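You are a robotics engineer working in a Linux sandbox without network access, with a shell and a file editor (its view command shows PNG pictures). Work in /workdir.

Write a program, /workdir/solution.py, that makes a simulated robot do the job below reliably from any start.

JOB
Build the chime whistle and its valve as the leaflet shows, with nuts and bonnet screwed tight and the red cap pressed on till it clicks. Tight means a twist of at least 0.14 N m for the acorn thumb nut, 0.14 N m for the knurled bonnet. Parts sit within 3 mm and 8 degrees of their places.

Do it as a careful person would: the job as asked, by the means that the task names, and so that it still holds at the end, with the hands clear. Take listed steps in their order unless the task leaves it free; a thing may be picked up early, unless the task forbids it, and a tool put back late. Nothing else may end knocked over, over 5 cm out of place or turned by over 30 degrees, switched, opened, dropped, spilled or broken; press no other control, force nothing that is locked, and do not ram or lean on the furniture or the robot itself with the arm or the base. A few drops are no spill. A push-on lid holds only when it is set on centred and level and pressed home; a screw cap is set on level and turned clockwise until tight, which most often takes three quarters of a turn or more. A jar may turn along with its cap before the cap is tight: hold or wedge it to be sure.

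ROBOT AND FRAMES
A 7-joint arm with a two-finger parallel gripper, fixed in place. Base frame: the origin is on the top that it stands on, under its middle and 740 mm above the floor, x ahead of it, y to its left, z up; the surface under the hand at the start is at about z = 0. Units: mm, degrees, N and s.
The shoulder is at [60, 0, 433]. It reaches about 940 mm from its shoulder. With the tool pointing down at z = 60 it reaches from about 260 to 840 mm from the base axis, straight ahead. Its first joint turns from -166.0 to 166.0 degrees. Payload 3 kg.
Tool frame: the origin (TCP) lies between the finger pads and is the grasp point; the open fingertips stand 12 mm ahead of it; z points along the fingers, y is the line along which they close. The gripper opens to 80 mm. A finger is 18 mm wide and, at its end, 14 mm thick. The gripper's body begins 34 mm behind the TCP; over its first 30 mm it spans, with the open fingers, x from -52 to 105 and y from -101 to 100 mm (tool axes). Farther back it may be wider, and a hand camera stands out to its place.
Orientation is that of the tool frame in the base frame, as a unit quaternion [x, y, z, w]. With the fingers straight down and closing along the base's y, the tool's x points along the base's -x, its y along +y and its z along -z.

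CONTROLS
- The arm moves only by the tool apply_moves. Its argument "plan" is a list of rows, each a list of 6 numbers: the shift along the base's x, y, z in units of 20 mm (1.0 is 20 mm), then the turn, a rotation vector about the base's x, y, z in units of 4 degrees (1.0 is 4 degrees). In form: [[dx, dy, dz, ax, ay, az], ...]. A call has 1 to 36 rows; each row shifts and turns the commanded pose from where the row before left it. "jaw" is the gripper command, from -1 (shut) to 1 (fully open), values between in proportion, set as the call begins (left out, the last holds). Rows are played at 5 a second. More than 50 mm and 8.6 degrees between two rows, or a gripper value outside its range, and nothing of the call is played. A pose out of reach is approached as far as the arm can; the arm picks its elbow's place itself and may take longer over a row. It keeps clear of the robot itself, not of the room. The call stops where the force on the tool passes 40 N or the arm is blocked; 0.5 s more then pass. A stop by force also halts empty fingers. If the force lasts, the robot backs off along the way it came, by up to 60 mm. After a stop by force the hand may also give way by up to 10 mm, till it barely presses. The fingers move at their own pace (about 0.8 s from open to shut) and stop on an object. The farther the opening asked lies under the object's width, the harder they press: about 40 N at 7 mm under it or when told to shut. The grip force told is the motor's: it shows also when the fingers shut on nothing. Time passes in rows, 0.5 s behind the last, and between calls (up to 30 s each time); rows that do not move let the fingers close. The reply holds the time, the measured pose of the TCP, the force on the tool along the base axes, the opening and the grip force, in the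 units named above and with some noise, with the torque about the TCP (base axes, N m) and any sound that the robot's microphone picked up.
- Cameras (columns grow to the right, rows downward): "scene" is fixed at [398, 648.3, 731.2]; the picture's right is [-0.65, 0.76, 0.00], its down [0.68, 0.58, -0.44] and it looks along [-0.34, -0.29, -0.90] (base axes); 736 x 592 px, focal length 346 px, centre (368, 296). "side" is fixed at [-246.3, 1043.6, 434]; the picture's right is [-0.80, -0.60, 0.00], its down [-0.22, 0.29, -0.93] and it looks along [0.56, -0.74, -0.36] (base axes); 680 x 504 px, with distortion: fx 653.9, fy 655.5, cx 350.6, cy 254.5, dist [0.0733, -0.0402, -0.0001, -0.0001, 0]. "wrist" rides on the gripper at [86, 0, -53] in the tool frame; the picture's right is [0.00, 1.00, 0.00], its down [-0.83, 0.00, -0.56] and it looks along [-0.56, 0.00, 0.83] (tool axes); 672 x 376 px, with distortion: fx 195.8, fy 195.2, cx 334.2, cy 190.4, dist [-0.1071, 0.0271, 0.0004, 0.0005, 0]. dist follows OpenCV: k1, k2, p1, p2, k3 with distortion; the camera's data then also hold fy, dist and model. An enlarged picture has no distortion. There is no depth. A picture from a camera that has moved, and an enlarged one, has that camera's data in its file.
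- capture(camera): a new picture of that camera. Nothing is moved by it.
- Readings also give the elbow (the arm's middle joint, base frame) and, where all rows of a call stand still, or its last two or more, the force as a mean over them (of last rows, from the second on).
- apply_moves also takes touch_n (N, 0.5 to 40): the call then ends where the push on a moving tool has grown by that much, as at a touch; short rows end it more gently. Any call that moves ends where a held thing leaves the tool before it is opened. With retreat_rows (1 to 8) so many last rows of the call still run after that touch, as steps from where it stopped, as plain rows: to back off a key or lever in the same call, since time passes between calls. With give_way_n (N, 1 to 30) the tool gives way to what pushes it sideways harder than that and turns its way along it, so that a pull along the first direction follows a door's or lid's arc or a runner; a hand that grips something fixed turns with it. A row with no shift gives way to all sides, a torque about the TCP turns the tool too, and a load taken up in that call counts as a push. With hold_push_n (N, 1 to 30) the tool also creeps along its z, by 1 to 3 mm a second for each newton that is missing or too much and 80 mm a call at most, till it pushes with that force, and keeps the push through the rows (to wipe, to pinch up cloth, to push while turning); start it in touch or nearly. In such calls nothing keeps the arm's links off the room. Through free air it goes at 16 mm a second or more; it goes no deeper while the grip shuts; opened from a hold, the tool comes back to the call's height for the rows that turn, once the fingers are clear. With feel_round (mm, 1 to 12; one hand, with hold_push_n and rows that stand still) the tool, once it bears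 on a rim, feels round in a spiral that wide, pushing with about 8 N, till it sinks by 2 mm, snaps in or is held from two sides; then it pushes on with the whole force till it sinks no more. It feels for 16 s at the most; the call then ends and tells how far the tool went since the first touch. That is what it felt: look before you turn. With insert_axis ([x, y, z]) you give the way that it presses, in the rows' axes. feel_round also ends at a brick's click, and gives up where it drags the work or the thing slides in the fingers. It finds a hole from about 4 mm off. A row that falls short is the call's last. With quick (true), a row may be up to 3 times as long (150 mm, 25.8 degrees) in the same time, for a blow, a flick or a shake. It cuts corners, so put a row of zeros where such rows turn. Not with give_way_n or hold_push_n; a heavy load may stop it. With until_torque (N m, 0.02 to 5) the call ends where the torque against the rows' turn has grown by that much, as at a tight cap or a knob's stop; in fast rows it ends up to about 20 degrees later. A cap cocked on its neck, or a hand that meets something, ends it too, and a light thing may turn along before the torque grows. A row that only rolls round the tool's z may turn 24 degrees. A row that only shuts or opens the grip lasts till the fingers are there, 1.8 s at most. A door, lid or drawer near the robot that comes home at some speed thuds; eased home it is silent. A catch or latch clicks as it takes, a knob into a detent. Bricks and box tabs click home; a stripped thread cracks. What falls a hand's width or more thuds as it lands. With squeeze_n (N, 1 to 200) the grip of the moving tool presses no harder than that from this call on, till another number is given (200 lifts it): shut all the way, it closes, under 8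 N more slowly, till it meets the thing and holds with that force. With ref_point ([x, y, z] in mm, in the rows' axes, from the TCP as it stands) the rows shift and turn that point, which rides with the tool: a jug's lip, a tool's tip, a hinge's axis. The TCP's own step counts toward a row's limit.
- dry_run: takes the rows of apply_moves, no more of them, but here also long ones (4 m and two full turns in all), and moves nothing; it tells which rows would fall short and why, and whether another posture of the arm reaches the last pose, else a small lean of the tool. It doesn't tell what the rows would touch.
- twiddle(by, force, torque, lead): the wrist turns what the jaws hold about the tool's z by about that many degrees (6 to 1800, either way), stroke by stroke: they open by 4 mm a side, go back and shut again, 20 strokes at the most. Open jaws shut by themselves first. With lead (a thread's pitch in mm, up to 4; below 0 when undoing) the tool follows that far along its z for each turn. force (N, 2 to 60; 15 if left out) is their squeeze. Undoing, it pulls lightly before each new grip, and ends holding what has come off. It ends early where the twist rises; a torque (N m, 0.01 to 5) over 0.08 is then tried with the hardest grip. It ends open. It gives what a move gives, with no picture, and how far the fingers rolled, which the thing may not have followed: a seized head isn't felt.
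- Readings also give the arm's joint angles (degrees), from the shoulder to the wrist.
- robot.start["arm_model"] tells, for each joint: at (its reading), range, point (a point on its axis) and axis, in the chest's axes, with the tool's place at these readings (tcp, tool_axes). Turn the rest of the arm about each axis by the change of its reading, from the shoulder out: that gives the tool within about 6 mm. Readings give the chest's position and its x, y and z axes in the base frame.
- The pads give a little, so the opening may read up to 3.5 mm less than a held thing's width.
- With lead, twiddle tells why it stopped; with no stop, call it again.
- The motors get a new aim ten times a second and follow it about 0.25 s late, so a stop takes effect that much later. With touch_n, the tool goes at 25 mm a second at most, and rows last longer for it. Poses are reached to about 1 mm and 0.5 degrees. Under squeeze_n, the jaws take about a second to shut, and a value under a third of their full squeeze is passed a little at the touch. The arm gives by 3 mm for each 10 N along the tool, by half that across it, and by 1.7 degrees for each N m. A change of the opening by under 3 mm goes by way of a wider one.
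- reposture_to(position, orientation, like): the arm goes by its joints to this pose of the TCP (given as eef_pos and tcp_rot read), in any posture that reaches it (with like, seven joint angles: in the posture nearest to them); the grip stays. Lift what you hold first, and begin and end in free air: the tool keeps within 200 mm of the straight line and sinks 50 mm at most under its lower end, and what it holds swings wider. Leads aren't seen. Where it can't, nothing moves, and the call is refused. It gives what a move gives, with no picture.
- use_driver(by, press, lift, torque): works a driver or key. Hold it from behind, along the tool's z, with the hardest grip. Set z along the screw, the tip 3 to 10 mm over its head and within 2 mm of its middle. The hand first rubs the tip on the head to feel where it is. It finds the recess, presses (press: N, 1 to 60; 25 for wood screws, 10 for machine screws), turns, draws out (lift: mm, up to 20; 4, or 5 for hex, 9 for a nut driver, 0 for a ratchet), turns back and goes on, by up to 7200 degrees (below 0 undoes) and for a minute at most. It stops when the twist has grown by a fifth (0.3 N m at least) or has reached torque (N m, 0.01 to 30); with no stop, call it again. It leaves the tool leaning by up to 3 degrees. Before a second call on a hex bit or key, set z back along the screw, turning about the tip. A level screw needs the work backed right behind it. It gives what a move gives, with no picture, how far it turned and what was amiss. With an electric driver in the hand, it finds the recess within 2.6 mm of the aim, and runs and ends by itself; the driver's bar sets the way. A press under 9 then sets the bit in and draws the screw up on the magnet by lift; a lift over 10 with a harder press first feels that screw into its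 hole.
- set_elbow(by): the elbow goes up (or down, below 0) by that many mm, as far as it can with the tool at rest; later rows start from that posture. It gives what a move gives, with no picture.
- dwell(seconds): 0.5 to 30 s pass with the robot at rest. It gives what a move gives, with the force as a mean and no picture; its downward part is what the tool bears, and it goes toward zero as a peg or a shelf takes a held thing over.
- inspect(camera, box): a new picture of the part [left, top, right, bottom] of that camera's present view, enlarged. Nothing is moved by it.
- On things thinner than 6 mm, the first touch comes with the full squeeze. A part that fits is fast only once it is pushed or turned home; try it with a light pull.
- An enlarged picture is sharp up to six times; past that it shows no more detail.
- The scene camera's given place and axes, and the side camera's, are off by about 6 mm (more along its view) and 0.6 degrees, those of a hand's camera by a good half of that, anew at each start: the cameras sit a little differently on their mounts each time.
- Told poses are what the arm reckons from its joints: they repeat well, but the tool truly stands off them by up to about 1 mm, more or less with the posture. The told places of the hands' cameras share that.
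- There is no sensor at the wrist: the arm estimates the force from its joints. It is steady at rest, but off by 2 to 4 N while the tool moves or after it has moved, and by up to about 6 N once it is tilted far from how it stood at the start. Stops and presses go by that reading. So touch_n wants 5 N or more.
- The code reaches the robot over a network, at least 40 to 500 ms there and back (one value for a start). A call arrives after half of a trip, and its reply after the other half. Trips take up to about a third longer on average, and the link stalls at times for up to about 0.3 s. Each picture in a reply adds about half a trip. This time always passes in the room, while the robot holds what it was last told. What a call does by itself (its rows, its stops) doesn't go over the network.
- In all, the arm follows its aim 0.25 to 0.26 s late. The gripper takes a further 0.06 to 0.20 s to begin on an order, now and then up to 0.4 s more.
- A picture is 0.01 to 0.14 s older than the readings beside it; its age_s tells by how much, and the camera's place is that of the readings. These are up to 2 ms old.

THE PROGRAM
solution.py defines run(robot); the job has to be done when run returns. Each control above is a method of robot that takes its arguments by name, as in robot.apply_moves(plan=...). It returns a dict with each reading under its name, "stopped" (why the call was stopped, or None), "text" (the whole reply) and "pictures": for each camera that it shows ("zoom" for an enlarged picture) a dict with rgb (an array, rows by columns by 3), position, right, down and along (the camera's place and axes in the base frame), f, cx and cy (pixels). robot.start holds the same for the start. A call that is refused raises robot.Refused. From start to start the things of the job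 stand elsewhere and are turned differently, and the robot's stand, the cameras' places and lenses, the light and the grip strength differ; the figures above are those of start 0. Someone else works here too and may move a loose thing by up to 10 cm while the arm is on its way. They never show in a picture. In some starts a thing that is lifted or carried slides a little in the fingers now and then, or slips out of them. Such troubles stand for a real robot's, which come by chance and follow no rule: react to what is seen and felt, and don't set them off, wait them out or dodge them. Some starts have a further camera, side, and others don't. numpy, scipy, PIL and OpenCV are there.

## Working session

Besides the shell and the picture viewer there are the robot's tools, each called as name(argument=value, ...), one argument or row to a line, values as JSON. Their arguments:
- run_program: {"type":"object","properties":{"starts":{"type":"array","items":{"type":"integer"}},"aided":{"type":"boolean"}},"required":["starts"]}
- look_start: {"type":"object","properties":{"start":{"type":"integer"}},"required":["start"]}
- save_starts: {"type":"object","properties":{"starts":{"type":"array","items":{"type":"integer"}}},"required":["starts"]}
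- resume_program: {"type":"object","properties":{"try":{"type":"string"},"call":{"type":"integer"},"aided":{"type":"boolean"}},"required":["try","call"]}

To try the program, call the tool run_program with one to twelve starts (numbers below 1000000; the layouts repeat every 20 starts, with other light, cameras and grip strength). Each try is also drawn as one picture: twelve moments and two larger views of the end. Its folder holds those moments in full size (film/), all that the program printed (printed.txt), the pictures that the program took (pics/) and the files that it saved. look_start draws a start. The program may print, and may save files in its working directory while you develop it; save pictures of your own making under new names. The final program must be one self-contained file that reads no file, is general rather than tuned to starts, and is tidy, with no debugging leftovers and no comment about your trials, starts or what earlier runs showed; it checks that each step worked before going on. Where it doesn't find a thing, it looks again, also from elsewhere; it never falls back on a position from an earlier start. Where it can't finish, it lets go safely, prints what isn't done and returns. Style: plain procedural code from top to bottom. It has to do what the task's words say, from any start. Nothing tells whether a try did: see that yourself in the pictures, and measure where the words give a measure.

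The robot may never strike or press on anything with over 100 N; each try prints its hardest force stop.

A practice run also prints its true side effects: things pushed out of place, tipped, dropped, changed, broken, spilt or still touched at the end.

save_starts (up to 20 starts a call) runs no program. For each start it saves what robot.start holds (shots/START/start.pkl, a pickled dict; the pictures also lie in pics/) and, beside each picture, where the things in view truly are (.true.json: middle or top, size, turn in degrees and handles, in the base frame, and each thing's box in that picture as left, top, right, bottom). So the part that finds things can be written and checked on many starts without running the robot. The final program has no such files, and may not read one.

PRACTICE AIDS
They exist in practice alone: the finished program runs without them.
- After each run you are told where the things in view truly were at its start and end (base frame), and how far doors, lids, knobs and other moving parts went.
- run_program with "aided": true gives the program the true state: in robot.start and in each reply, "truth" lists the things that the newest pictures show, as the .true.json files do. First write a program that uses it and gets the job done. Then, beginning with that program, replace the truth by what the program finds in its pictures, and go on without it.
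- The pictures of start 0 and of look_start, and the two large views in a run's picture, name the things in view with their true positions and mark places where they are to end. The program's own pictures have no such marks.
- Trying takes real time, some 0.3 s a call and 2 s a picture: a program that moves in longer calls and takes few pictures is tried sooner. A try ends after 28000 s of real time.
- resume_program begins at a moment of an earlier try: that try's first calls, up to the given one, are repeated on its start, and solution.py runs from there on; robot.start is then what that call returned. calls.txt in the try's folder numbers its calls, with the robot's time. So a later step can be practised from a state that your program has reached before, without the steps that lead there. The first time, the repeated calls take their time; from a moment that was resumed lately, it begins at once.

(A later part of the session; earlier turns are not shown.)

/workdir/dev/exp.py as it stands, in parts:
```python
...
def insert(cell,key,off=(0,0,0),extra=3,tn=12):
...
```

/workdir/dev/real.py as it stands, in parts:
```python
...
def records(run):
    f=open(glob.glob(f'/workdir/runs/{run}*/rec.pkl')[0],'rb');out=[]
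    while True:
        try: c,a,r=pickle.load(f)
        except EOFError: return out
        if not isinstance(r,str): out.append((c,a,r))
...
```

```bash
cd /workdir; awk '/## plunger: done/,0' runs/020_start12/trace.txt | cut -c1-215 | grep -v inspect | sed 's/joi=.*//; s/apply_m//; s/tim=//' | sed -n 2,200p | awk 'NR<=26 || NR>44' | cut -c1-190; cat runs/020_start12/printed.txt | tail; cat /tmp/o_3.txt | head -20 | cut -c1-150
```

```text
253  plan=2x[-0.2 -0.1 51.   0.   0.   0. ] -> 507.9 eef=[356.4, 95.9, 191.9] for=[0.1, 0.6, -0.2] wri=[-0.08, 0.06, -0.12] ope=14.3 
254 repostu -> 511.2 eef=[376.4, -187.6, 192.1] for=[0.2, 0.7, -0.3] wri=[0.03, 0.12, -0.05] ope=14.3 
255  plan=5x[  0.  -0. -92.  -0.  -0.   0.] jaw=0.05 -> 513.2 eef=[376.0, -188.0, 99.9] for=[0.8, 0.6, -0.5] wri=[-0.05, 0.16, 0.18] ope=42.5 
257  plan=3x[ -2.5   3.6 -49.   -0.   -0.    0. ] -> 515.6 eef=[374.4, -184.4, 50.5] for=[-0.9, -0.3, 0.4] wri=[0.03, -0.04, 0.12] ope=42.5 
258  plan=6x[  0.   0. -16.   0.   0.   0.] touch_n=10 -> 517.8 eef=[374.0, -184.4, 34.7] for=[0.2, -0.1, 1.0] wri=[0.02, 0.02, 0.16] ope=42.5 
259  plan=1x[0. 0. 0. 0. 0. 0.] jaw=-1.0 -> 519.6 eef=[374.0, -184.4, 34.8] for=[0.9, 0.0, 1.4] wri=[-0.02, 0.05, 0.13] ope=25.8 
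261  plan=3x[ 0.  0. 65.  0.  0.  0.] -> 522.1 eef=[373.1, -184.0, 100.4] for=[2.0, 0.7, -1.9] wri=[-0.05, 0.2, -0.15] ope=25.8 
262  plan=2x[-0.5  0.3 40.4  0.   0.   0. ] -> 523.8 eef=[373.1, -184.2, 140.2] for=[-0.7, 0.8, -1.6] wri=[-0.11, -0.04, -0.15] ope=25.8 
263 repostu -> 529.0 eef=[355.5, 95.9, 196.3] for=[0.7, 0.4, -0.8] wri=[-0.02, 0.07, 0.04] ope=25.8 
264  plan=3x[-0.  0.  0.  0. -0.  0.] -> 530.6 eef=[355.6, 95.9, 197.1] for=[0.3, -0.2, -1.5] wri=[0.07, 0.05, 0.01] ope=25.8 
266  plan=4x[  0.   0. -40.   0.   0.   0.] -> 533.4 eef=[355.6, 96.3, 156.4] for=[1.5, -0.3, -1.0] wri=[-0.06, 0.26, -0.01] ope=25.8 
269  plan=1x[ 1.7 -0.9 -0.4  0.   0.   0. ] -> 536.4 eef=[357.5, 94.7, 156.2] for=[1.4, 0.0, -0.9] wri=[-0.08, 0.29, -0.04] ope=25.8 
270  plan=5x[  0.    0.  -41.6   0.    0.    0. ] -> 538.3 eef=[357.6, 94.8, 114.7] for=[1.0, 0.5, -1.1] wri=[-0.02, 0.22, 0.16] ope=25.8 
271  plan=3x[  0.   0. -11.   0.   0.   0.] touch_n=12 -> 539.9 eef=[357.8, 94.8, 103.9] for=[1.5, -0.6, 0.0] wri=[0.02, 0.16, 0.14] ope=25.8 
272  plan=6x[ -1.7   1.  -21.7   0.    0.    0. ] touch_n=12 -> 542.2 eef=[355.7, 96.5, 84.2] for=[0.6, 0.4, 0.5] wri=[-0.09, 0.03, 0.16] ope=25.5 
    TEXT stopped in row 6: the force on the tool changed by as much as was asked; the commanded pose now lies on the row's line, as far along as the tool got
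273  plan=1x[-0.3  0.8 -1.1  0.  -0.   0.2] -> 543.3 eef=[355.7, 96.5, 84.2] for=[1.0, -2.9, 3.4] wri=[-0.14, 0.07, 0.15] ope=25.5 
274  plan=5x[ -0.2   0.3   0.   -0.    0.1 -40. ] -> 545.3 eef=[355.7, 96.9, 84.1] for=[0.6, -2.9, 2.8] wri=[-0.06, 0.17, 0.09] ope=25.5 
275  plan=1x[0. 0. 0. 0. 0. 0.] jaw=-0.15 -> 547.3 eef=[355.7, 96.8, 84.0] for=[0.3, 0.2, -0.6] wri=[-0.08, 0.13, 0.1] ope=33.7 
276  plan=3x[ 0.2 -0.  21.  -0.1  0.   0.5] -> 548.9 eef=[355.4, 97.7, 104.4] for=[1.3, 1.3, -0.1] wri=[-0.14, 0.26, -0.19] ope=33.7 
277  plan=4x[-0.3  0.9 38.4  0.   0.   0. ] -> 550.7 eef=[355.3, 98.8, 142.8] for=[0.4, 0.2, 0.6] wri=[-0.05, 0.07, -0.05] ope=33.7 
279 repostu -> 556.6 eef=[356.5, 96.1, 133.4] for=[0.4, 1.6, 0.2] wri=[-0.18, 0.03, 0.01] ope=33.7 
280  plan=3x[ 0.  0.  0.  0. -0.  0.] jaw=-0.03 -> 558.3 eef=[356.4, 96.0, 133.4] for=[0.1, 0.7, 0.6] wri=[-0.02, 0.06, 0.01] ope=38.8 
282  plan=1x[  0.4  -0.5 -22.    0.    0.    0. ] jaw=-0.18 -> 561.1 eef=[355.9, 95.9, 111.7] for=[0.5, 0.8, 0.4] wri=[0.0, 0.1, 0.08] ope=32.6 
283  plan=7x[  0.   0. -28.   0.   0.   0.] touch_n=10 -> 563.4 eef=[355.9, 96.0, 82.9] for=[0.1, 0.0, 0.4] wri=[0.03, 0.1, 0.01] ope=32.6 
284  plan=6x[   0.     0.    -0.3    0.     0.  -110. ] jaw=-1 squeeze_n=24 until_torque=0.2 -> 566.8 eef=[356.2, 97.2, 82.6] for=[-1.9, 2.7, 1.2] wri=[-0.01, 0.0, 0.12] ope=25.5 
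303  plan=6x[  0.    0.    0.3   0.    0.  110. ] jaw=-0.18 squeeze_n=200 -> 616.9 eef=[356.2, 95.8, 83.1] for=[0.5, 0.1, -0.2] wri=[-0.05, 0.14, 0.03] ope=32.6 
304  plan=6x[   0.     0.    -0.3    0.     0.  -110. ] jaw=-1 squeeze_n=24 until_torque=0.2 -> 619.8 eef=[356.5, 96.9, 82.8] for=[-0.7, 4.0, 0.4] wri=[-0.01, 0.16, -0.01] ope=25.5 
305  plan=6x[  0.    0.    0.3   0.    0.  110. ] jaw=-0.18 squeeze_n=200 -> 622.6 eef=[356.5, 96.4, 82.8] for=[-0.1, 1.3, 0.2] wri=[-0.13, 0.05, 0.05] ope=32.6 
306  plan=6x[   0.     0.    -0.3    0.     0.  -110. ] jaw=-1 squeeze_n=24 until_torque=0.2 -> 625.2 eef=[356.5, 96.9, 82.4] for=[-2.2, 4.2, -0.1] wri=[0.02, 0.02, 0.03] ope=25.2 
307  plan=6x[  0.    0.    0.3   0.    0.  110. ] jaw=-0.18 squeeze_n=200 -> 627.9 eef=[356.1, 95.7, 83.2] for=[1.0, 0.6, 0.3] wri=[-0.02, 0.21, 0.09] ope=33.3 
308  plan=6x[   0.     0.    -0.3    0.     0.  -110. ] jaw=-1 squeeze_n=24 until_torque=0.2 -> 630.6 eef=[357.0, 95.6, 83.3] for=[1.2, -2.1, 2.1] wri=[-0.05, 0.22, 0.04] ope=25.5 
    TEXT stopped in row 6: the torque grew by the amount asked; the commanded pose is now the measured one
309  plan=5x[ 0.   0.   0.   0.   0.  88.1] jaw=-0.18 squeeze_n=200 -> 632.7 eef=[356.2, 96.5, 83.1] for=[1.5, 1.0, 1.1] wri=[-0.07, 0.28, -0.05] ope=32.6 
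310  plan=9x[  0.   0.   0.   0.   0. -60.] jaw=-1 squeeze_n=24 until_torque=0.2 -> 634.7 eef=[356.4, 96.6, 83.0] for=[0.6, 2.2, 1.4] wri=[-0.18, 0.08, 0.03] ope=25.5 
    TEXT stopped in row 4: the torque grew by the amount asked; the commanded pose is now the measured one
311  plan=2x[0.  0.  0.  0.  0.  5.1] jaw=-0.18 squeeze_n=200 -> 636.3 eef=[356.2, 96.8, 82.9] for=[-0.1, 0.8, 1.1] wri=[-0.18, 0.04, 0.08] ope=33.3 
312  plan=9x[  0.   0.   0.   0.   0. -60.] jaw=-1 squeeze_n=24 until_torque=0.33 -> 640.6 eef=[356.3, 97.0, 83.1] for=[-0.2, 1.1, 0.3] wri=[-0.14, 0.1, 0.19] ope=25.8 
313  plan=4x[ 0.  0.  0.  0.  0. 60.] jaw=-0.18 squeeze_n=200 -> 642.8 eef=[356.7, 97.0, 83.6] for=[0.0, 0.2, 1.1] wri=[-0.01, 0.04, -0.04] ope=32.6 
314  plan=3x[ 0.1  1.2 20.1 -0.3  0.3  0.7] -> 644.4 eef=[356.1, 97.7, 102.7] for=[1.1, -0.7, 0.8] wri=[0.04, 0.16, -0.1] ope=32.6 
315  plan=6x[-0.6  0.7 87.7  0.   0.   0. ] -> 646.5 eef=[355.5, 98.5, 190.8] for=[1.1, 0.3, 0.4] wri=[0.03, 0.23, 0.05] ope=32.6 
## bonnet: done
317 repostu -> 653.6 eef=[290.5, -149.9, 130.6] for=[0.6, 0.7, 0.7] wri=[0.09, 0.27, 0.03] ope=32.6 
318  plan=4x[ -0.   0. -40.  -0.   0.  -0.] jaw=-0.05 -> 655.4 eef=[290.5, -149.8, 91.2] for=[1.7, 0.7, 0.6] wri=[-0.04, 0.23, 0.09] ope=37.7 
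320  plan=3x[ -1.7   3.6 -49.   -0.    0.   -0. ] -> 658.3 eef=[289.0, -146.3, 41.8] for=[-0.2, 0.2, 0.1] wri=[0.0, 0.03, 0.15] ope=37.7 
321  plan=6x[  0.   0. -16.   0.   0.   0.] touch_n=10 -> 660.5 eef=[289.0, -146.3, 26.3] for=[0.4, 1.0, 0.5] wri=[0.02, 0.15, 0.06] ope=37.7 
322  plan=1x[0. 0. 0. 0. 0. 0.] jaw=-1.0 -> 662.0 eef=[289.0, -146.3, 26.3] for=[0.3, 1.0, 0.5] wri=[0.02, 0.11, 0.07] ope=20.7 
324  plan=3x[ 0.  0. 65.  0.  0.  0.] -> 664.5 eef=[288.4, -146.1, 90.7] for=[1.0, 0.4, 0.5] wri=[-0.13, 0.19, 0.07] ope=20.7 
325  plan=2x[-0.7  0.4 39.7  0.   0.   0. ] -> 666.3 eef=[287.7, -145.8, 131.0] for=[0.5, 1.6, -0.1] wri=[-0.05, 0.17, -0.08] ope=20.7 
326 repostu -> 668.8 eef=[356.6, 96.5, 186.4] for=[1.1, 1.3, 0.3] wri=[-0.18, 0.12, 0.11] ope=20.7 
327  plan=3x[ 0. -0.  0.  0. -0. -0.] -> 670.4 eef=[356.4, 96.2, 186.2] for=[1.0, 1.1, 0.2] wri=[-0.15, 0.1, 0.1] ope=20.7 
329  plan=4x[  0.    0.  -41.5   0.    0.    0. ] -> 673.3 eef=[356.0, 96.0, 144.3] for=[0.3, -0.1, 0.9] wri=[-0.06, 0.14, 0.16] ope=20.7 
332  plan=1x[ 2.9  0.4 -0.5  0.   0.   0. ] -> 676.3 eef=[359.3, 96.1, 144.2] for=[0.4, 0.2, 0.2] wri=[-0.14, 0.11, 0.1] ope=20.7 
333  plan=3x[  0.    0.  -17.5   0.    0.    0. ] -> 677.8 eef=[359.1, 96.3, 126.7] for=[0.9, 0.1, 0.5] wri=[0.06, 0.16, 0.12] ope=20.7 
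334  plan=4x[  0.    0.  -13.5   0.    0.    0. ] touch_n=12 -> 679.5 eef=[359.6, 96.7, 123.6] for=[1.0, 0.8, -0.4] wri=[-0.01, 0.21, 0.07] ope=20.7 
    TEXT stopped in row 3: the force on the tool changed by as much as was asked; the commanded pose now lies on the row's line, as far along as the tool got
335  plan=3x[0.7 0.6 3.2 0.  0.  0. ] -> 681.0 eef=[360.2, 97.1, 126.3] for=[0.7, -0.1, 0.3] wri=[0.07, 0.12, 0.05] ope=20.7 
336  plan=4x[  0.    0.  -13.5   0.    0.    0. ] touch_n=12 -> 682.9 eef=[362.0, 97.8, 118.6] for=[0.7, 0.5, 1.9] wri=[-0.01, 0.02, 0.03] ope=20.7 
    TEXT stopped in row 4: the force on the tool changed by as much as was asked; the commanded pose now lies on the row's line, as far along as the tool got
337  plan=1x[0. 0. 0. 0. 0. 0.] jaw=-0.25 -> 684.2 eef=[361.4, 97.6, 118.0] for=[0.3, -0.1, 0.0] wri=[0.0, 0.15, 0.07] ope=29.6 
338  plan=2x[ 1.4  0.6 19.4  0.1  0.1  0.1] -> 685.6 eef=[362.8, 98.3, 137.6] for=[0.2, 0.7, 1.0] wri=[0.05, 0.13, -0.04] ope=29.6 
339  plan=3x[1.4 0.7 8.6 0.  0.  0. ] -> 687.1 eef=[364.1, 98.9, 146.1] for=[-0.2, 1.7, 0.1] wri=[-0.17, 0.04, 0.07] ope=29.6 
341  plan=4x[ -6.5  -2.4  10.4   0.    0.  -12.3] jaw=-1.0 -> 689.9 eef=[357.8, 96.4, 156.1] for=[1.2, 0.8, 0.0] wri=[-0.07, 0.18, -0.13] ope=0.0 
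343  plan=3x[  0.   0. -20.   0.   0.   0.] -> 692.6 eef=[357.8, 96.4, 136.6] for=[0.2, 0.0, 0.7] wri=[0.06, 0.15, 0.09] ope=0.0 
344  plan=17x[  0.   0. -38.   0.   0.   0.] touch_n=25 -> 695.1 eef=[358.5, 96.7, 129.5] for=[-0.4, -0.3, 2.4] wri=[0.08, 0.08, 0.06] ope=0.0 
    TEXT heard: snap | stopped in row 8: the force on the tool changed by as much as was asked; the commanded pose now lies on the row's line, as far along as the tool got
345  plan=3x[0.  0.  7.5 0.  0.  0. ] -> 696.7 eef=[357.4, 96.2, 135.6] for=[0.5, 1.0, 0.7] wri=[-0.09, 0.11, -0.08] ope=0.0 
346  plan=17x[  0.   0. -38.   0.   0.   0.] touch_n=36 -> 699.5 eef=[359.0, 97.2, 129.3] for=[0.9, -0.2, 4.8] wri=[0.03, 0.13, 0.15] ope=0.0 
    TEXT stopped in row 9: the force on the tool changed by as much as was asked; the commanded pose now lies on the row's line, as far along as the tool got
347  plan=3x[ 2.7  1.3 20.   0.1 -0.3  0.2] -> 701.0 eef=[361.5, 98.1, 148.6] for=[0.3, 0.3, -0.3] wri=[0.03, 0.15, -0.13] ope=0.0 
348  plan=4x[ 2.5  0.9 32.2  0.   0.   0. ] -> 702.8 eef=[363.7, 98.6, 180.7] for=[0.6, 0.2, 1.5] wri=[0.09, 0.16, -0.08] ope=0.0 
## red cap: the cap has not clicked
350  plan=3x[ -5.   -1.9 -24.5  -0.1   0.3  -0.2] jaw=-1.0 -> 705.3 eef=[358.7, 96.9, 156.4] for=[0.8, 1.0, 1.2] wri=[-0.07, 0.14, 0.14] ope=0.0 
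352  plan=3x[  0.   0. -20.   0.   0.   0.] -> 708.0 eef=[359.0, 97.4, 136.8] for=[0.7, -0.4, 0.3] wri=[0.04, 0.09, 0.0] ope=0.0 
353  plan=17x[  0.   0. -38.   0.   0.   0.] touch_n=25 -> 710.5 eef=[359.1, 96.8, 129.3] for=[0.8, 0.9, 2.0] wri=[-0.09, 0.13, -0.07] ope=0.0 
    TEXT stopped in row 8: the force on the tool changed by as much as was asked; the commanded pose now lies on the row's line, as far along as the tool got
354  plan=3x[0.  0.  7.7 0.  0.  0. ] -> 712.1 eef=[359.1, 97.1, 136.4] for=[-0.4, 0.3, 0.1] wri=[-0.06, 0.0, -0.08] ope=0.0 
355  plan=17x[  0.   0. -38.   0.   0.   0.] touch_n=36 -> 715.0 eef=[360.2, 97.2, 129.3] for=[-0.4, 0.3, 3.1] wri=[0.01, 0.04, -0.07] ope=0.0 
    TEXT stops so far: 1, the hardest at 44 N | stopped in row 9: the force on the tool passed its limit at 44 N (the readings are from after the stop); the commanded pose is now the measure
356  plan=2x[ 0.  0. 20.  0.  0.  0.] -> 716.4 eef=[360.3, 97.1, 148.0] for=[0.4, 0.1, 0.1] wri=[0.03, -0.04, -0.12] ope=0.0 
    TEXT stops so far: 1, the hardest at 44 N
357  plan=4x[ 0.1 -0.1 31.7  0.   0.   0. ] -> 718.1 eef=[360.8, 97.6, 180.3] for=[1.2, 1.3, -0.1] wri=[-0.02, 0.21, -0.09] ope=0.0 
    TEXT stops so far: 1, the hardest at 44 N
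## red cap: the cap has not clicked
359  plan=3x[ -3.4  -1.1 -24.    0.2   0.3   0.1] jaw=-1.0 -> 720.7 eef=[357.4, 96.7, 156.6] for=[0.0, 1.1, 1.2] wri=[0.01, 0.06, 0.13] ope=0.0 
    TEXT stops so far: 1, the hardest at 44 N
361  plan=3x[  0.   0. -20.   0.   0.   0.] -> 723.3 eef=[356.8, 96.4, 135.9] for=[0.1, 0.7, 0.1] wri=[-0.04, 0.11, 0.09] ope=0.0 
    TEXT stops so far: 1, the hardest at 44 N
362  plan=17x[  0.   0. -38.   0.   0.   0.] touch_n=25 -> 725.8 eef=[357.5, 96.1, 129.5] for=[1.2, 0.4, 5.0] wri=[-0.03, 0.17, -0.09] ope=0.0 
    TEXT stops so far: 1, the hardest at 44 N | stopped in row 8: the force on the tool changed by as much as was asked; the commanded pose now lies on the row's line, as far along as the to
363  plan=3x[0.  0.  7.5 0.  0.  0. ] -> 727.3 eef=[357.2, 96.7, 136.3] for=[1.6, 0.0, 0.2] wri=[-0.03, 0.21, -0.13] ope=0.0 
    TEXT stops so far: 1, the hardest at 44 N
364  plan=17x[  0.   0. -38.   0.   0.   0.] touch_n=36 -> 730.1 eef=[358.2, 96.7, 129.2] for=[1.3, 0.0, 5.9] wri=[0.02, 0.22, 0.07] ope=0.0 
    TEXT stops so far: 1, the hardest at 44 N | stopped in row 9: the force on the tool changed by as much as was asked; the commanded pose now lies on the row's line, as far along as the to
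365  plan=3x[ 1.3  0.7 20.   0.2 -0.7  0.1] -> 731.7 eef=[359.4, 97.0, 149.0] for=[0.3, 0.4, 0.8] wri=[0.03, 0.03, -0.06] ope=0.0 
    TEXT stops so far: 1, the hardest at 44 N
366  plan=4x[ 1.2  0.3 32.9  0.   0.   0. ] -> 733.5 eef=[360.7, 97.3, 181.8] for=[1.2, 1.3, -0.1] wri=[-0.17, 0.22, -0.17] ope=0.0 
    TEXT stops so far: 1, the hardest at 44 N
## red cap: the cap has not clicked
368  plan=3x[ -2.6  -1.  -25.1  -0.2   0.7  -0.1] jaw=-1.0 -> 736.2 eef=[358.2, 96.4, 156.4] for=[0.5, 0.7, 0.3] wri=[-0.19, 0.1, 0.06] ope=0.0 
    TEXT stops so far: 1, the hardest at 44 N
370  plan=3x[  0.   0. -20.   0.   0.   0.] -> 738.9 eef=[358.0, 96.1, 136.7] for=[0.9, 0.9, 1.0] wri=[-0.09, 0.12, 0.26] ope=0.0 
    TEXT stops so far: 1, the hardest at 44 N
371  plan=17x[  0.   0. -38.   0.   0.   0.] touch_n=25 -> 741.3 eef=[358.6, 97.0, 129.2] for=[0.7, 0.2, 4.7] wri=[0.08, 0.27, 0.0] ope=0.0 
    TEXT stops so far: 1, the hardest at 44 N | stopped in row 7: the force on the tool changed by as much as was asked; the commanded pose now lies on the row's line, as far along as the to
372  plan=3x[0.  0.  7.8 0.  0.  0. ] -> 742.9 eef=[357.5, 96.5, 136.1] for=[1.3, -0.1, 0.6] wri=[0.2, 0.33, 0.04] ope=0.0 
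    TEXT stops so far: 1, the hardest at 44 N
373  plan=17x[  0.   0. -38.   0.   0.   0.] touch_n=36 -> 745.6 eef=[358.2, 96.9, 129.5] for=[0.8, 0.4, 5.7] wri=[-0.11, 0.22, 0.08] ope=0.0 
    TEXT stops so far: 2, the hardest at 44 N | stopped in row 9: the force on the tool passed its limit at 42 N (the readings are from after the stop); the commanded pose is now the measure
374  plan=2x[ 0.  0. 20.  0.  0.  0.] -> 746.9 eef=[358.4, 97.3, 148.6] for=[2.4, 0.4, 0.3] wri=[0.0, 0.34, -0.09] ope=0.0 
    TEXT stops so far: 2, the hardest at 44 N
375  plan=4x[ 0.2  0.4 31.9  0.   0.   0. ] -> 748.7 eef=[359.0, 97.2, 180.0] for=[-0.1, 0.0, 0.0] wri=[-0.06, 0.01, -0.09] ope=0.0 
    TEXT stops so far: 2, the hardest at 44 N
## red cap: the cap has not clicked
377  plan=3x[ -1.6  -1.4 -24.4  -0.1   1.1  -0.1] jaw=-1.0 -> 751.4 eef=[356.9, 96.0, 155.5] for=[0.2, 0.4, 1.3] wri=[-0.01, 0.04, 0.06] ope=0.0 
    TEXT stops so far: 2, the hardest at 44 N
379  plan=3x[  0.   0. -20.   0.   0.   0.] -> 754.0 eef=[356.9, 96.0, 135.9] for=[-0.4, 1.0, 0.1] wri=[-0.19, -0.06, 0.19] ope=0.0 
    TEXT stops so far: 2, the hardest at 44 N
380  plan=17x[  0.   0. -38.   0.   0.   0.] touch_n=25 -> 756.4 eef=[357.2, 96.4, 129.3] for=[0.2, 0.5, 4.7] wri=[-0.17, 0.02, 0.02] ope=0.0 
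    TEXT stops so far: 2, the hardest at 44 N | stopped in row 7: the force on the tool changed by as much as was asked; the commanded pose now lies on the row's line, as far along as the to
381  plan=3x[0.  0.  7.7 0.  0.  0. ] -> 758.0 eef=[357.0, 96.2, 136.5] for=[1.7, 1.0, 0.3] wri=[-0.06, 0.21, -0.14] ope=0.0 
    TEXT stops so far: 2, the hardest at 44 N
382  plan=17x[  0.   0. -38.   0.   0.   0.] touch_n=36 -> 760.6 eef=[358.2, 96.6, 129.2] for=[0.0, 0.9, 6.3] wri=[-0.1, 0.13, 0.06] ope=0.0 
    TEXT stops so far: 3, the hardest at 44 N | stopped in row 9: the force on the tool passed its limit at 43 N (the readings are from after the stop); the commanded pose is now the measure
383  plan=2x[ 0.  0. 20.  0.  0.  0.] -> 761.9 eef=[357.8, 96.5, 148.1] for=[1.3, 1.3, 0.2] wri=[-0.08, 0.2, -0.05] ope=0.0 
    TEXT stops so far: 3, the hardest at 44 N
384  plan=4x[-0.4 -0.1 32.   0.   0.   0. ] -> 763.8 eef=[357.2, 96.7, 180.1] for=[0.6, 0.0, 0.7] wri=[0.14, 0.17, -0.06] ope=0.0 
    TEXT stops so far: 3, the hardest at 44 N
## red cap: the cap has not clicked
386 repostu -> 767.2 eef=[356.9, 96.0, 157.1] for=[0.4, 1.1, 1.2] wri=[-0.17, 0.19, 0.06] ope=0.0 
    TEXT stops so far: 3, the hardest at 44 N
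387  plan=3x[ 0.  0.  0.  0. -0. -0.] jaw=-1.0 -> 768.8 eef=[357.0, 96.1, 157.2] for=[0.2, 1.3, 1.0] wri=[-0.18, 0.15, 0.05] ope=0.0 
    TEXT stops so far: 3, the hardest at 44 N
389  plan=3x[  0.   0. -20.   0.   0.   0.] -> 771.4 eef=[356.7, 96.1, 137.1] for=[0.7, 0.9, 1.0] wri=[-0.17, 0.12, 0.07] ope=0.0 
    TEXT stops so far: 3, the hardest at 44 N
390  plan=17x[  0.   0. -38.   0.   0.   0.] touch_n=25 -> 774.1 eef=[358.2, 96.3, 129.2] for=[1.4, 0.7, 5.8] wri=[-0.17, 0.23, 0.05] ope=0.0 
    TEXT stops so far: 3, the hardest at 44 N | stopped in row 8: the force on the tool changed by as much as was asked; the commanded pose now lies on the row's line, as far along as the to
391  plan=3x[0.  0.  7.8 0.  0.  0. ] -> 775.6 eef=[356.5, 95.8, 136.2] for=[0.6, -0.1, 0.7] wri=[-0.02, 0.21, -0.14] ope=0.0 
    TEXT stops so far: 3, the hardest at 44 N
392  plan=17x[  0.   0. -38.   0.   0.   0.] touch_n=36 -> 778.5 eef=[357.8, 96.1, 129.2] for=[0.9, -0.8, 4.2] wri=[0.12, 0.15, 0.13] ope=0.0 
    TEXT stops so far: 3, the hardest at 44 N | stopped in row 9: the force on the tool changed by as much as was asked; the commanded pose now lies on the row's line, as far along as the to
393  plan=3x[ 1.   0.1 20.   0.1 -0.3  0.2] -> 780.0 eef=[357.2, 95.8, 148.4] for=[0.7, 0.5, 0.7] wri=[-0.05, 0.18, -0.17] ope=0.0 
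    TEXT stops so far: 3, the hardest at 44 N
394  plan=4x[-0.6 -0.3 32.2  0.   0.   0. ] -> 781.8 eef=[357.3, 95.8, 180.9] for=[0.9, -0.5, 0.7] wri=[0.08, 0.1, -0.04] ope=0.0 
    TEXT stops so far: 3, the hardest at 44 N
## red cap: the cap has not clicked
## Stopping: dev: too many tries. Not done: red cap.
396  plan=2x[ 0.1  0.  19.5  0.   0.   0. ] -> 784.0 eef=[356.8, 95.9, 200.4] for=[1.5, 0.1, -0.3] wri=[0.02, 0.21, -0.19] ope=0.0 
    TEXT stops so far: 3, the hardest at 44 N
397  plan=3x[-0.5  0.1 10.8  0.   0.   0. ] -> 785.6 eef=[356.8, 95.7, 211.8] for=[0.4, 0.4, -0.5] wri=[-0.07, 0.05, -0.16] ope=0.0 
    TEXT stops so far: 3, the hardest at 44 N
398  plan=1x[0. 0. 0. 0. 0. 0.] jaw=1.0 -> 787.5 eef=[356.6, 95.6, 211.5] for=[0.3, 0.6, -0.8] wri=[-0.06, 0.03, -0.13] ope=79.9 
    TEXT stops so far: 3, the hardest at 44 N
## end, real 1527 cpu 79
[212 438s] spring: the arm cannot go there (it found no way there; nothing moved)
[212 438s] spring: the arm cannot go there (it found no way there; nothing moved)
[349 703s] red cap: the cap has not clicked
[358 718s] red cap: the cap has not clicked
[367 734s] red cap: the cap has not clicked
[376 749s] red cap: the cap has not clicked
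[385 764s] red cap: the cap has not clicked
[395 782s] red cap: the cap has not clicked
[395 782s] Stopping: dev: too many tries. Not done: red cap.
[398 788s] end, real 1527 cpu 79
   [seat] small chamber [ 0.03 -0.07] -0.2 0.7 lean 63 turned None
  121s cpu  49 p44 small chamber: done
   [seat] middle chamber [-0. -0.] 50.0 0.0 lean 0 turned None
  151s cpu  58 p50 middle chamber: done
   [seat] large chamber [ 0.06 -0.01] 60.0 0.0 lean 0 turned None
  177s cpu  67 p56 large chamber: done
   [seat] small spindle [-0.11  0.02] -0.0 0.0 lean 0 turned None
  207s cpu  69 p62 small spindle: done
   [seat] middle spindle [ 0.2  -0.15] -0.0 0.0 lean 0 turned None
  240s cpu  72 p68 middle spindle: done
   [seat] large spindle [ 0.32 -0.21] -0.0 0.0 lean 0 turned None
  270s cpu  76 p74 large spindle: done
   [seat] small bell [-0.18 -0.1 ] -0.0 0.0 lean 0 turned None
  300s cpu  78 p80 small bell: done
   [seat] middle bell [-0.17 -0.33] -0.0 0.0 lean 0 turned None
  329s cpu  83 p86 middle bell: done
   [seat] large bell [-0.1  -0.24] -0.0 0.0 lean 20 turned None
  360s cpu  87 p92 large bell: done
   [seat] nut on the small bell [-0.08 -0.31] -1.8 0.0 lean 0 turned 125.0
  469s cpu  95 p100 nut on the small bell: done
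```

```bash
cd /workdir; cat > dev/tr.py <<'E'
"""truth history of named things: python3 dev/tr.py run name,name [from]"""
import sys;sys.path.insert(0,'/workdir/dev')
from real import *
last={}
for n,(c,a,r) in enumerate(records(sys.argv[1])):
    if n<int(sys.argv[3] if len(sys.argv)>3 else 0): continue
    for t in r.get('truth') or []:
        if any(k in t['name'] for k in sys.argv[2].split(',')):
            v=(tuple(t['centre']),t.get('tilt'))
            if last.get(t['name'])!=v: last[t['name']]=v;print(n,t['name'],t['centre'],t.get('tilt'),t['yaw'])
E
python3 dev/tr.py 020_start12 plunger,spring,cap,manifold 225; python3 dev/tr.py 020_start12 bonnet 275 | tail -4; ls runs/01[4-7]*; 
```

```text
225 whistle manifold [424.0, 34.0, 70.0] 0 137.0
225 valve spring [357.0, 97.0, 59.0] 0 68.0
225 valve plunger [322.0, -313.0, 32.0] 0 -44.0
237 valve plunger [322.0, -312.0, 97.0] 0 -44.0
238 valve plunger [322.0, -312.0, 203.0] 0 -44.0
239 valve plunger [357.0, 95.0, 232.0] 0 28.0
240 valve plunger [356.0, 94.0, 193.0] 0 28.0
242 valve plunger [356.0, 94.0, 118.0] 0 28.0
245 valve plunger [357.0, 97.0, 118.0] 0 28.0
246 valve plunger [357.0, 96.0, 100.0] 0 28.0
247 valve plunger [357.0, 96.0, 89.0] 0 28.0
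248 valve spring [357.0, 96.0, 59.0] 1 69.0
248 valve plunger [358.0, 95.0, 88.0] 0 28.0
249 valve spring [357.0, 96.0, 59.0] 0 69.0
271 valve plunger [358.0, 95.0, 88.0] 2 28.0
272 valve spring [357.0, 96.0, 59.0] 1 69.0
272 valve plunger [357.0, 96.0, 88.0] 1 28.0
296 valve spring [357.0, 96.0, 59.0] 0 69.0
296 valve plunger [357.0, 96.0, 88.0] 0 27.0
297 valve plunger [357.0, 96.0, 88.0] 1 27.0
298 valve plunger [357.0, 96.0, 88.0] 0 27.0
312 valve spring [357.0, 97.0, 59.0] 0 68.0
334 valve spring [357.0, 97.0, 59.0] 1 68.0
334 valve plunger [357.0, 97.0, 88.0] 1 26.0
336 valve spring [356.0, 97.0, 59.0] 0 67.0
336 valve plunger [357.0, 97.0, 88.0] 5 25.0
337 valve spring [357.0, 97.0, 59.0] 0 67.0
337 valve plunger [357.0, 97.0, 88.0] 0 25.0
371 valve plunger [357.0, 97.0, 88.0] 1 25.0
372 valve plunger [357.0, 97.0, 88.0] 0 25.0
284 knurled bonnet [357.0, 97.0, 76.0] 0 85.0
290 knurled bonnet [357.0, 97.0, 75.0] 0 114.0
296 knurled bonnet [357.0, 97.0, 74.0] 0 146.0
304 knurled bonnet [357.0, 97.0, 73.0] 0 66.0
runs/014_start32:
calls.txt
film
film.png
printed.txt
solution.py
trace.txt

runs/015_start52:
calls.txt
film
film.png
pics
printed.txt
solution.py
trace.txt

runs/016_start32:
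calls.txt
film
film.png
pics
printed.txt
solution.py
trace.txt

runs/017_start32:
calls.txt
film
film.png
printed.txt
solution.py
trace.txt
```

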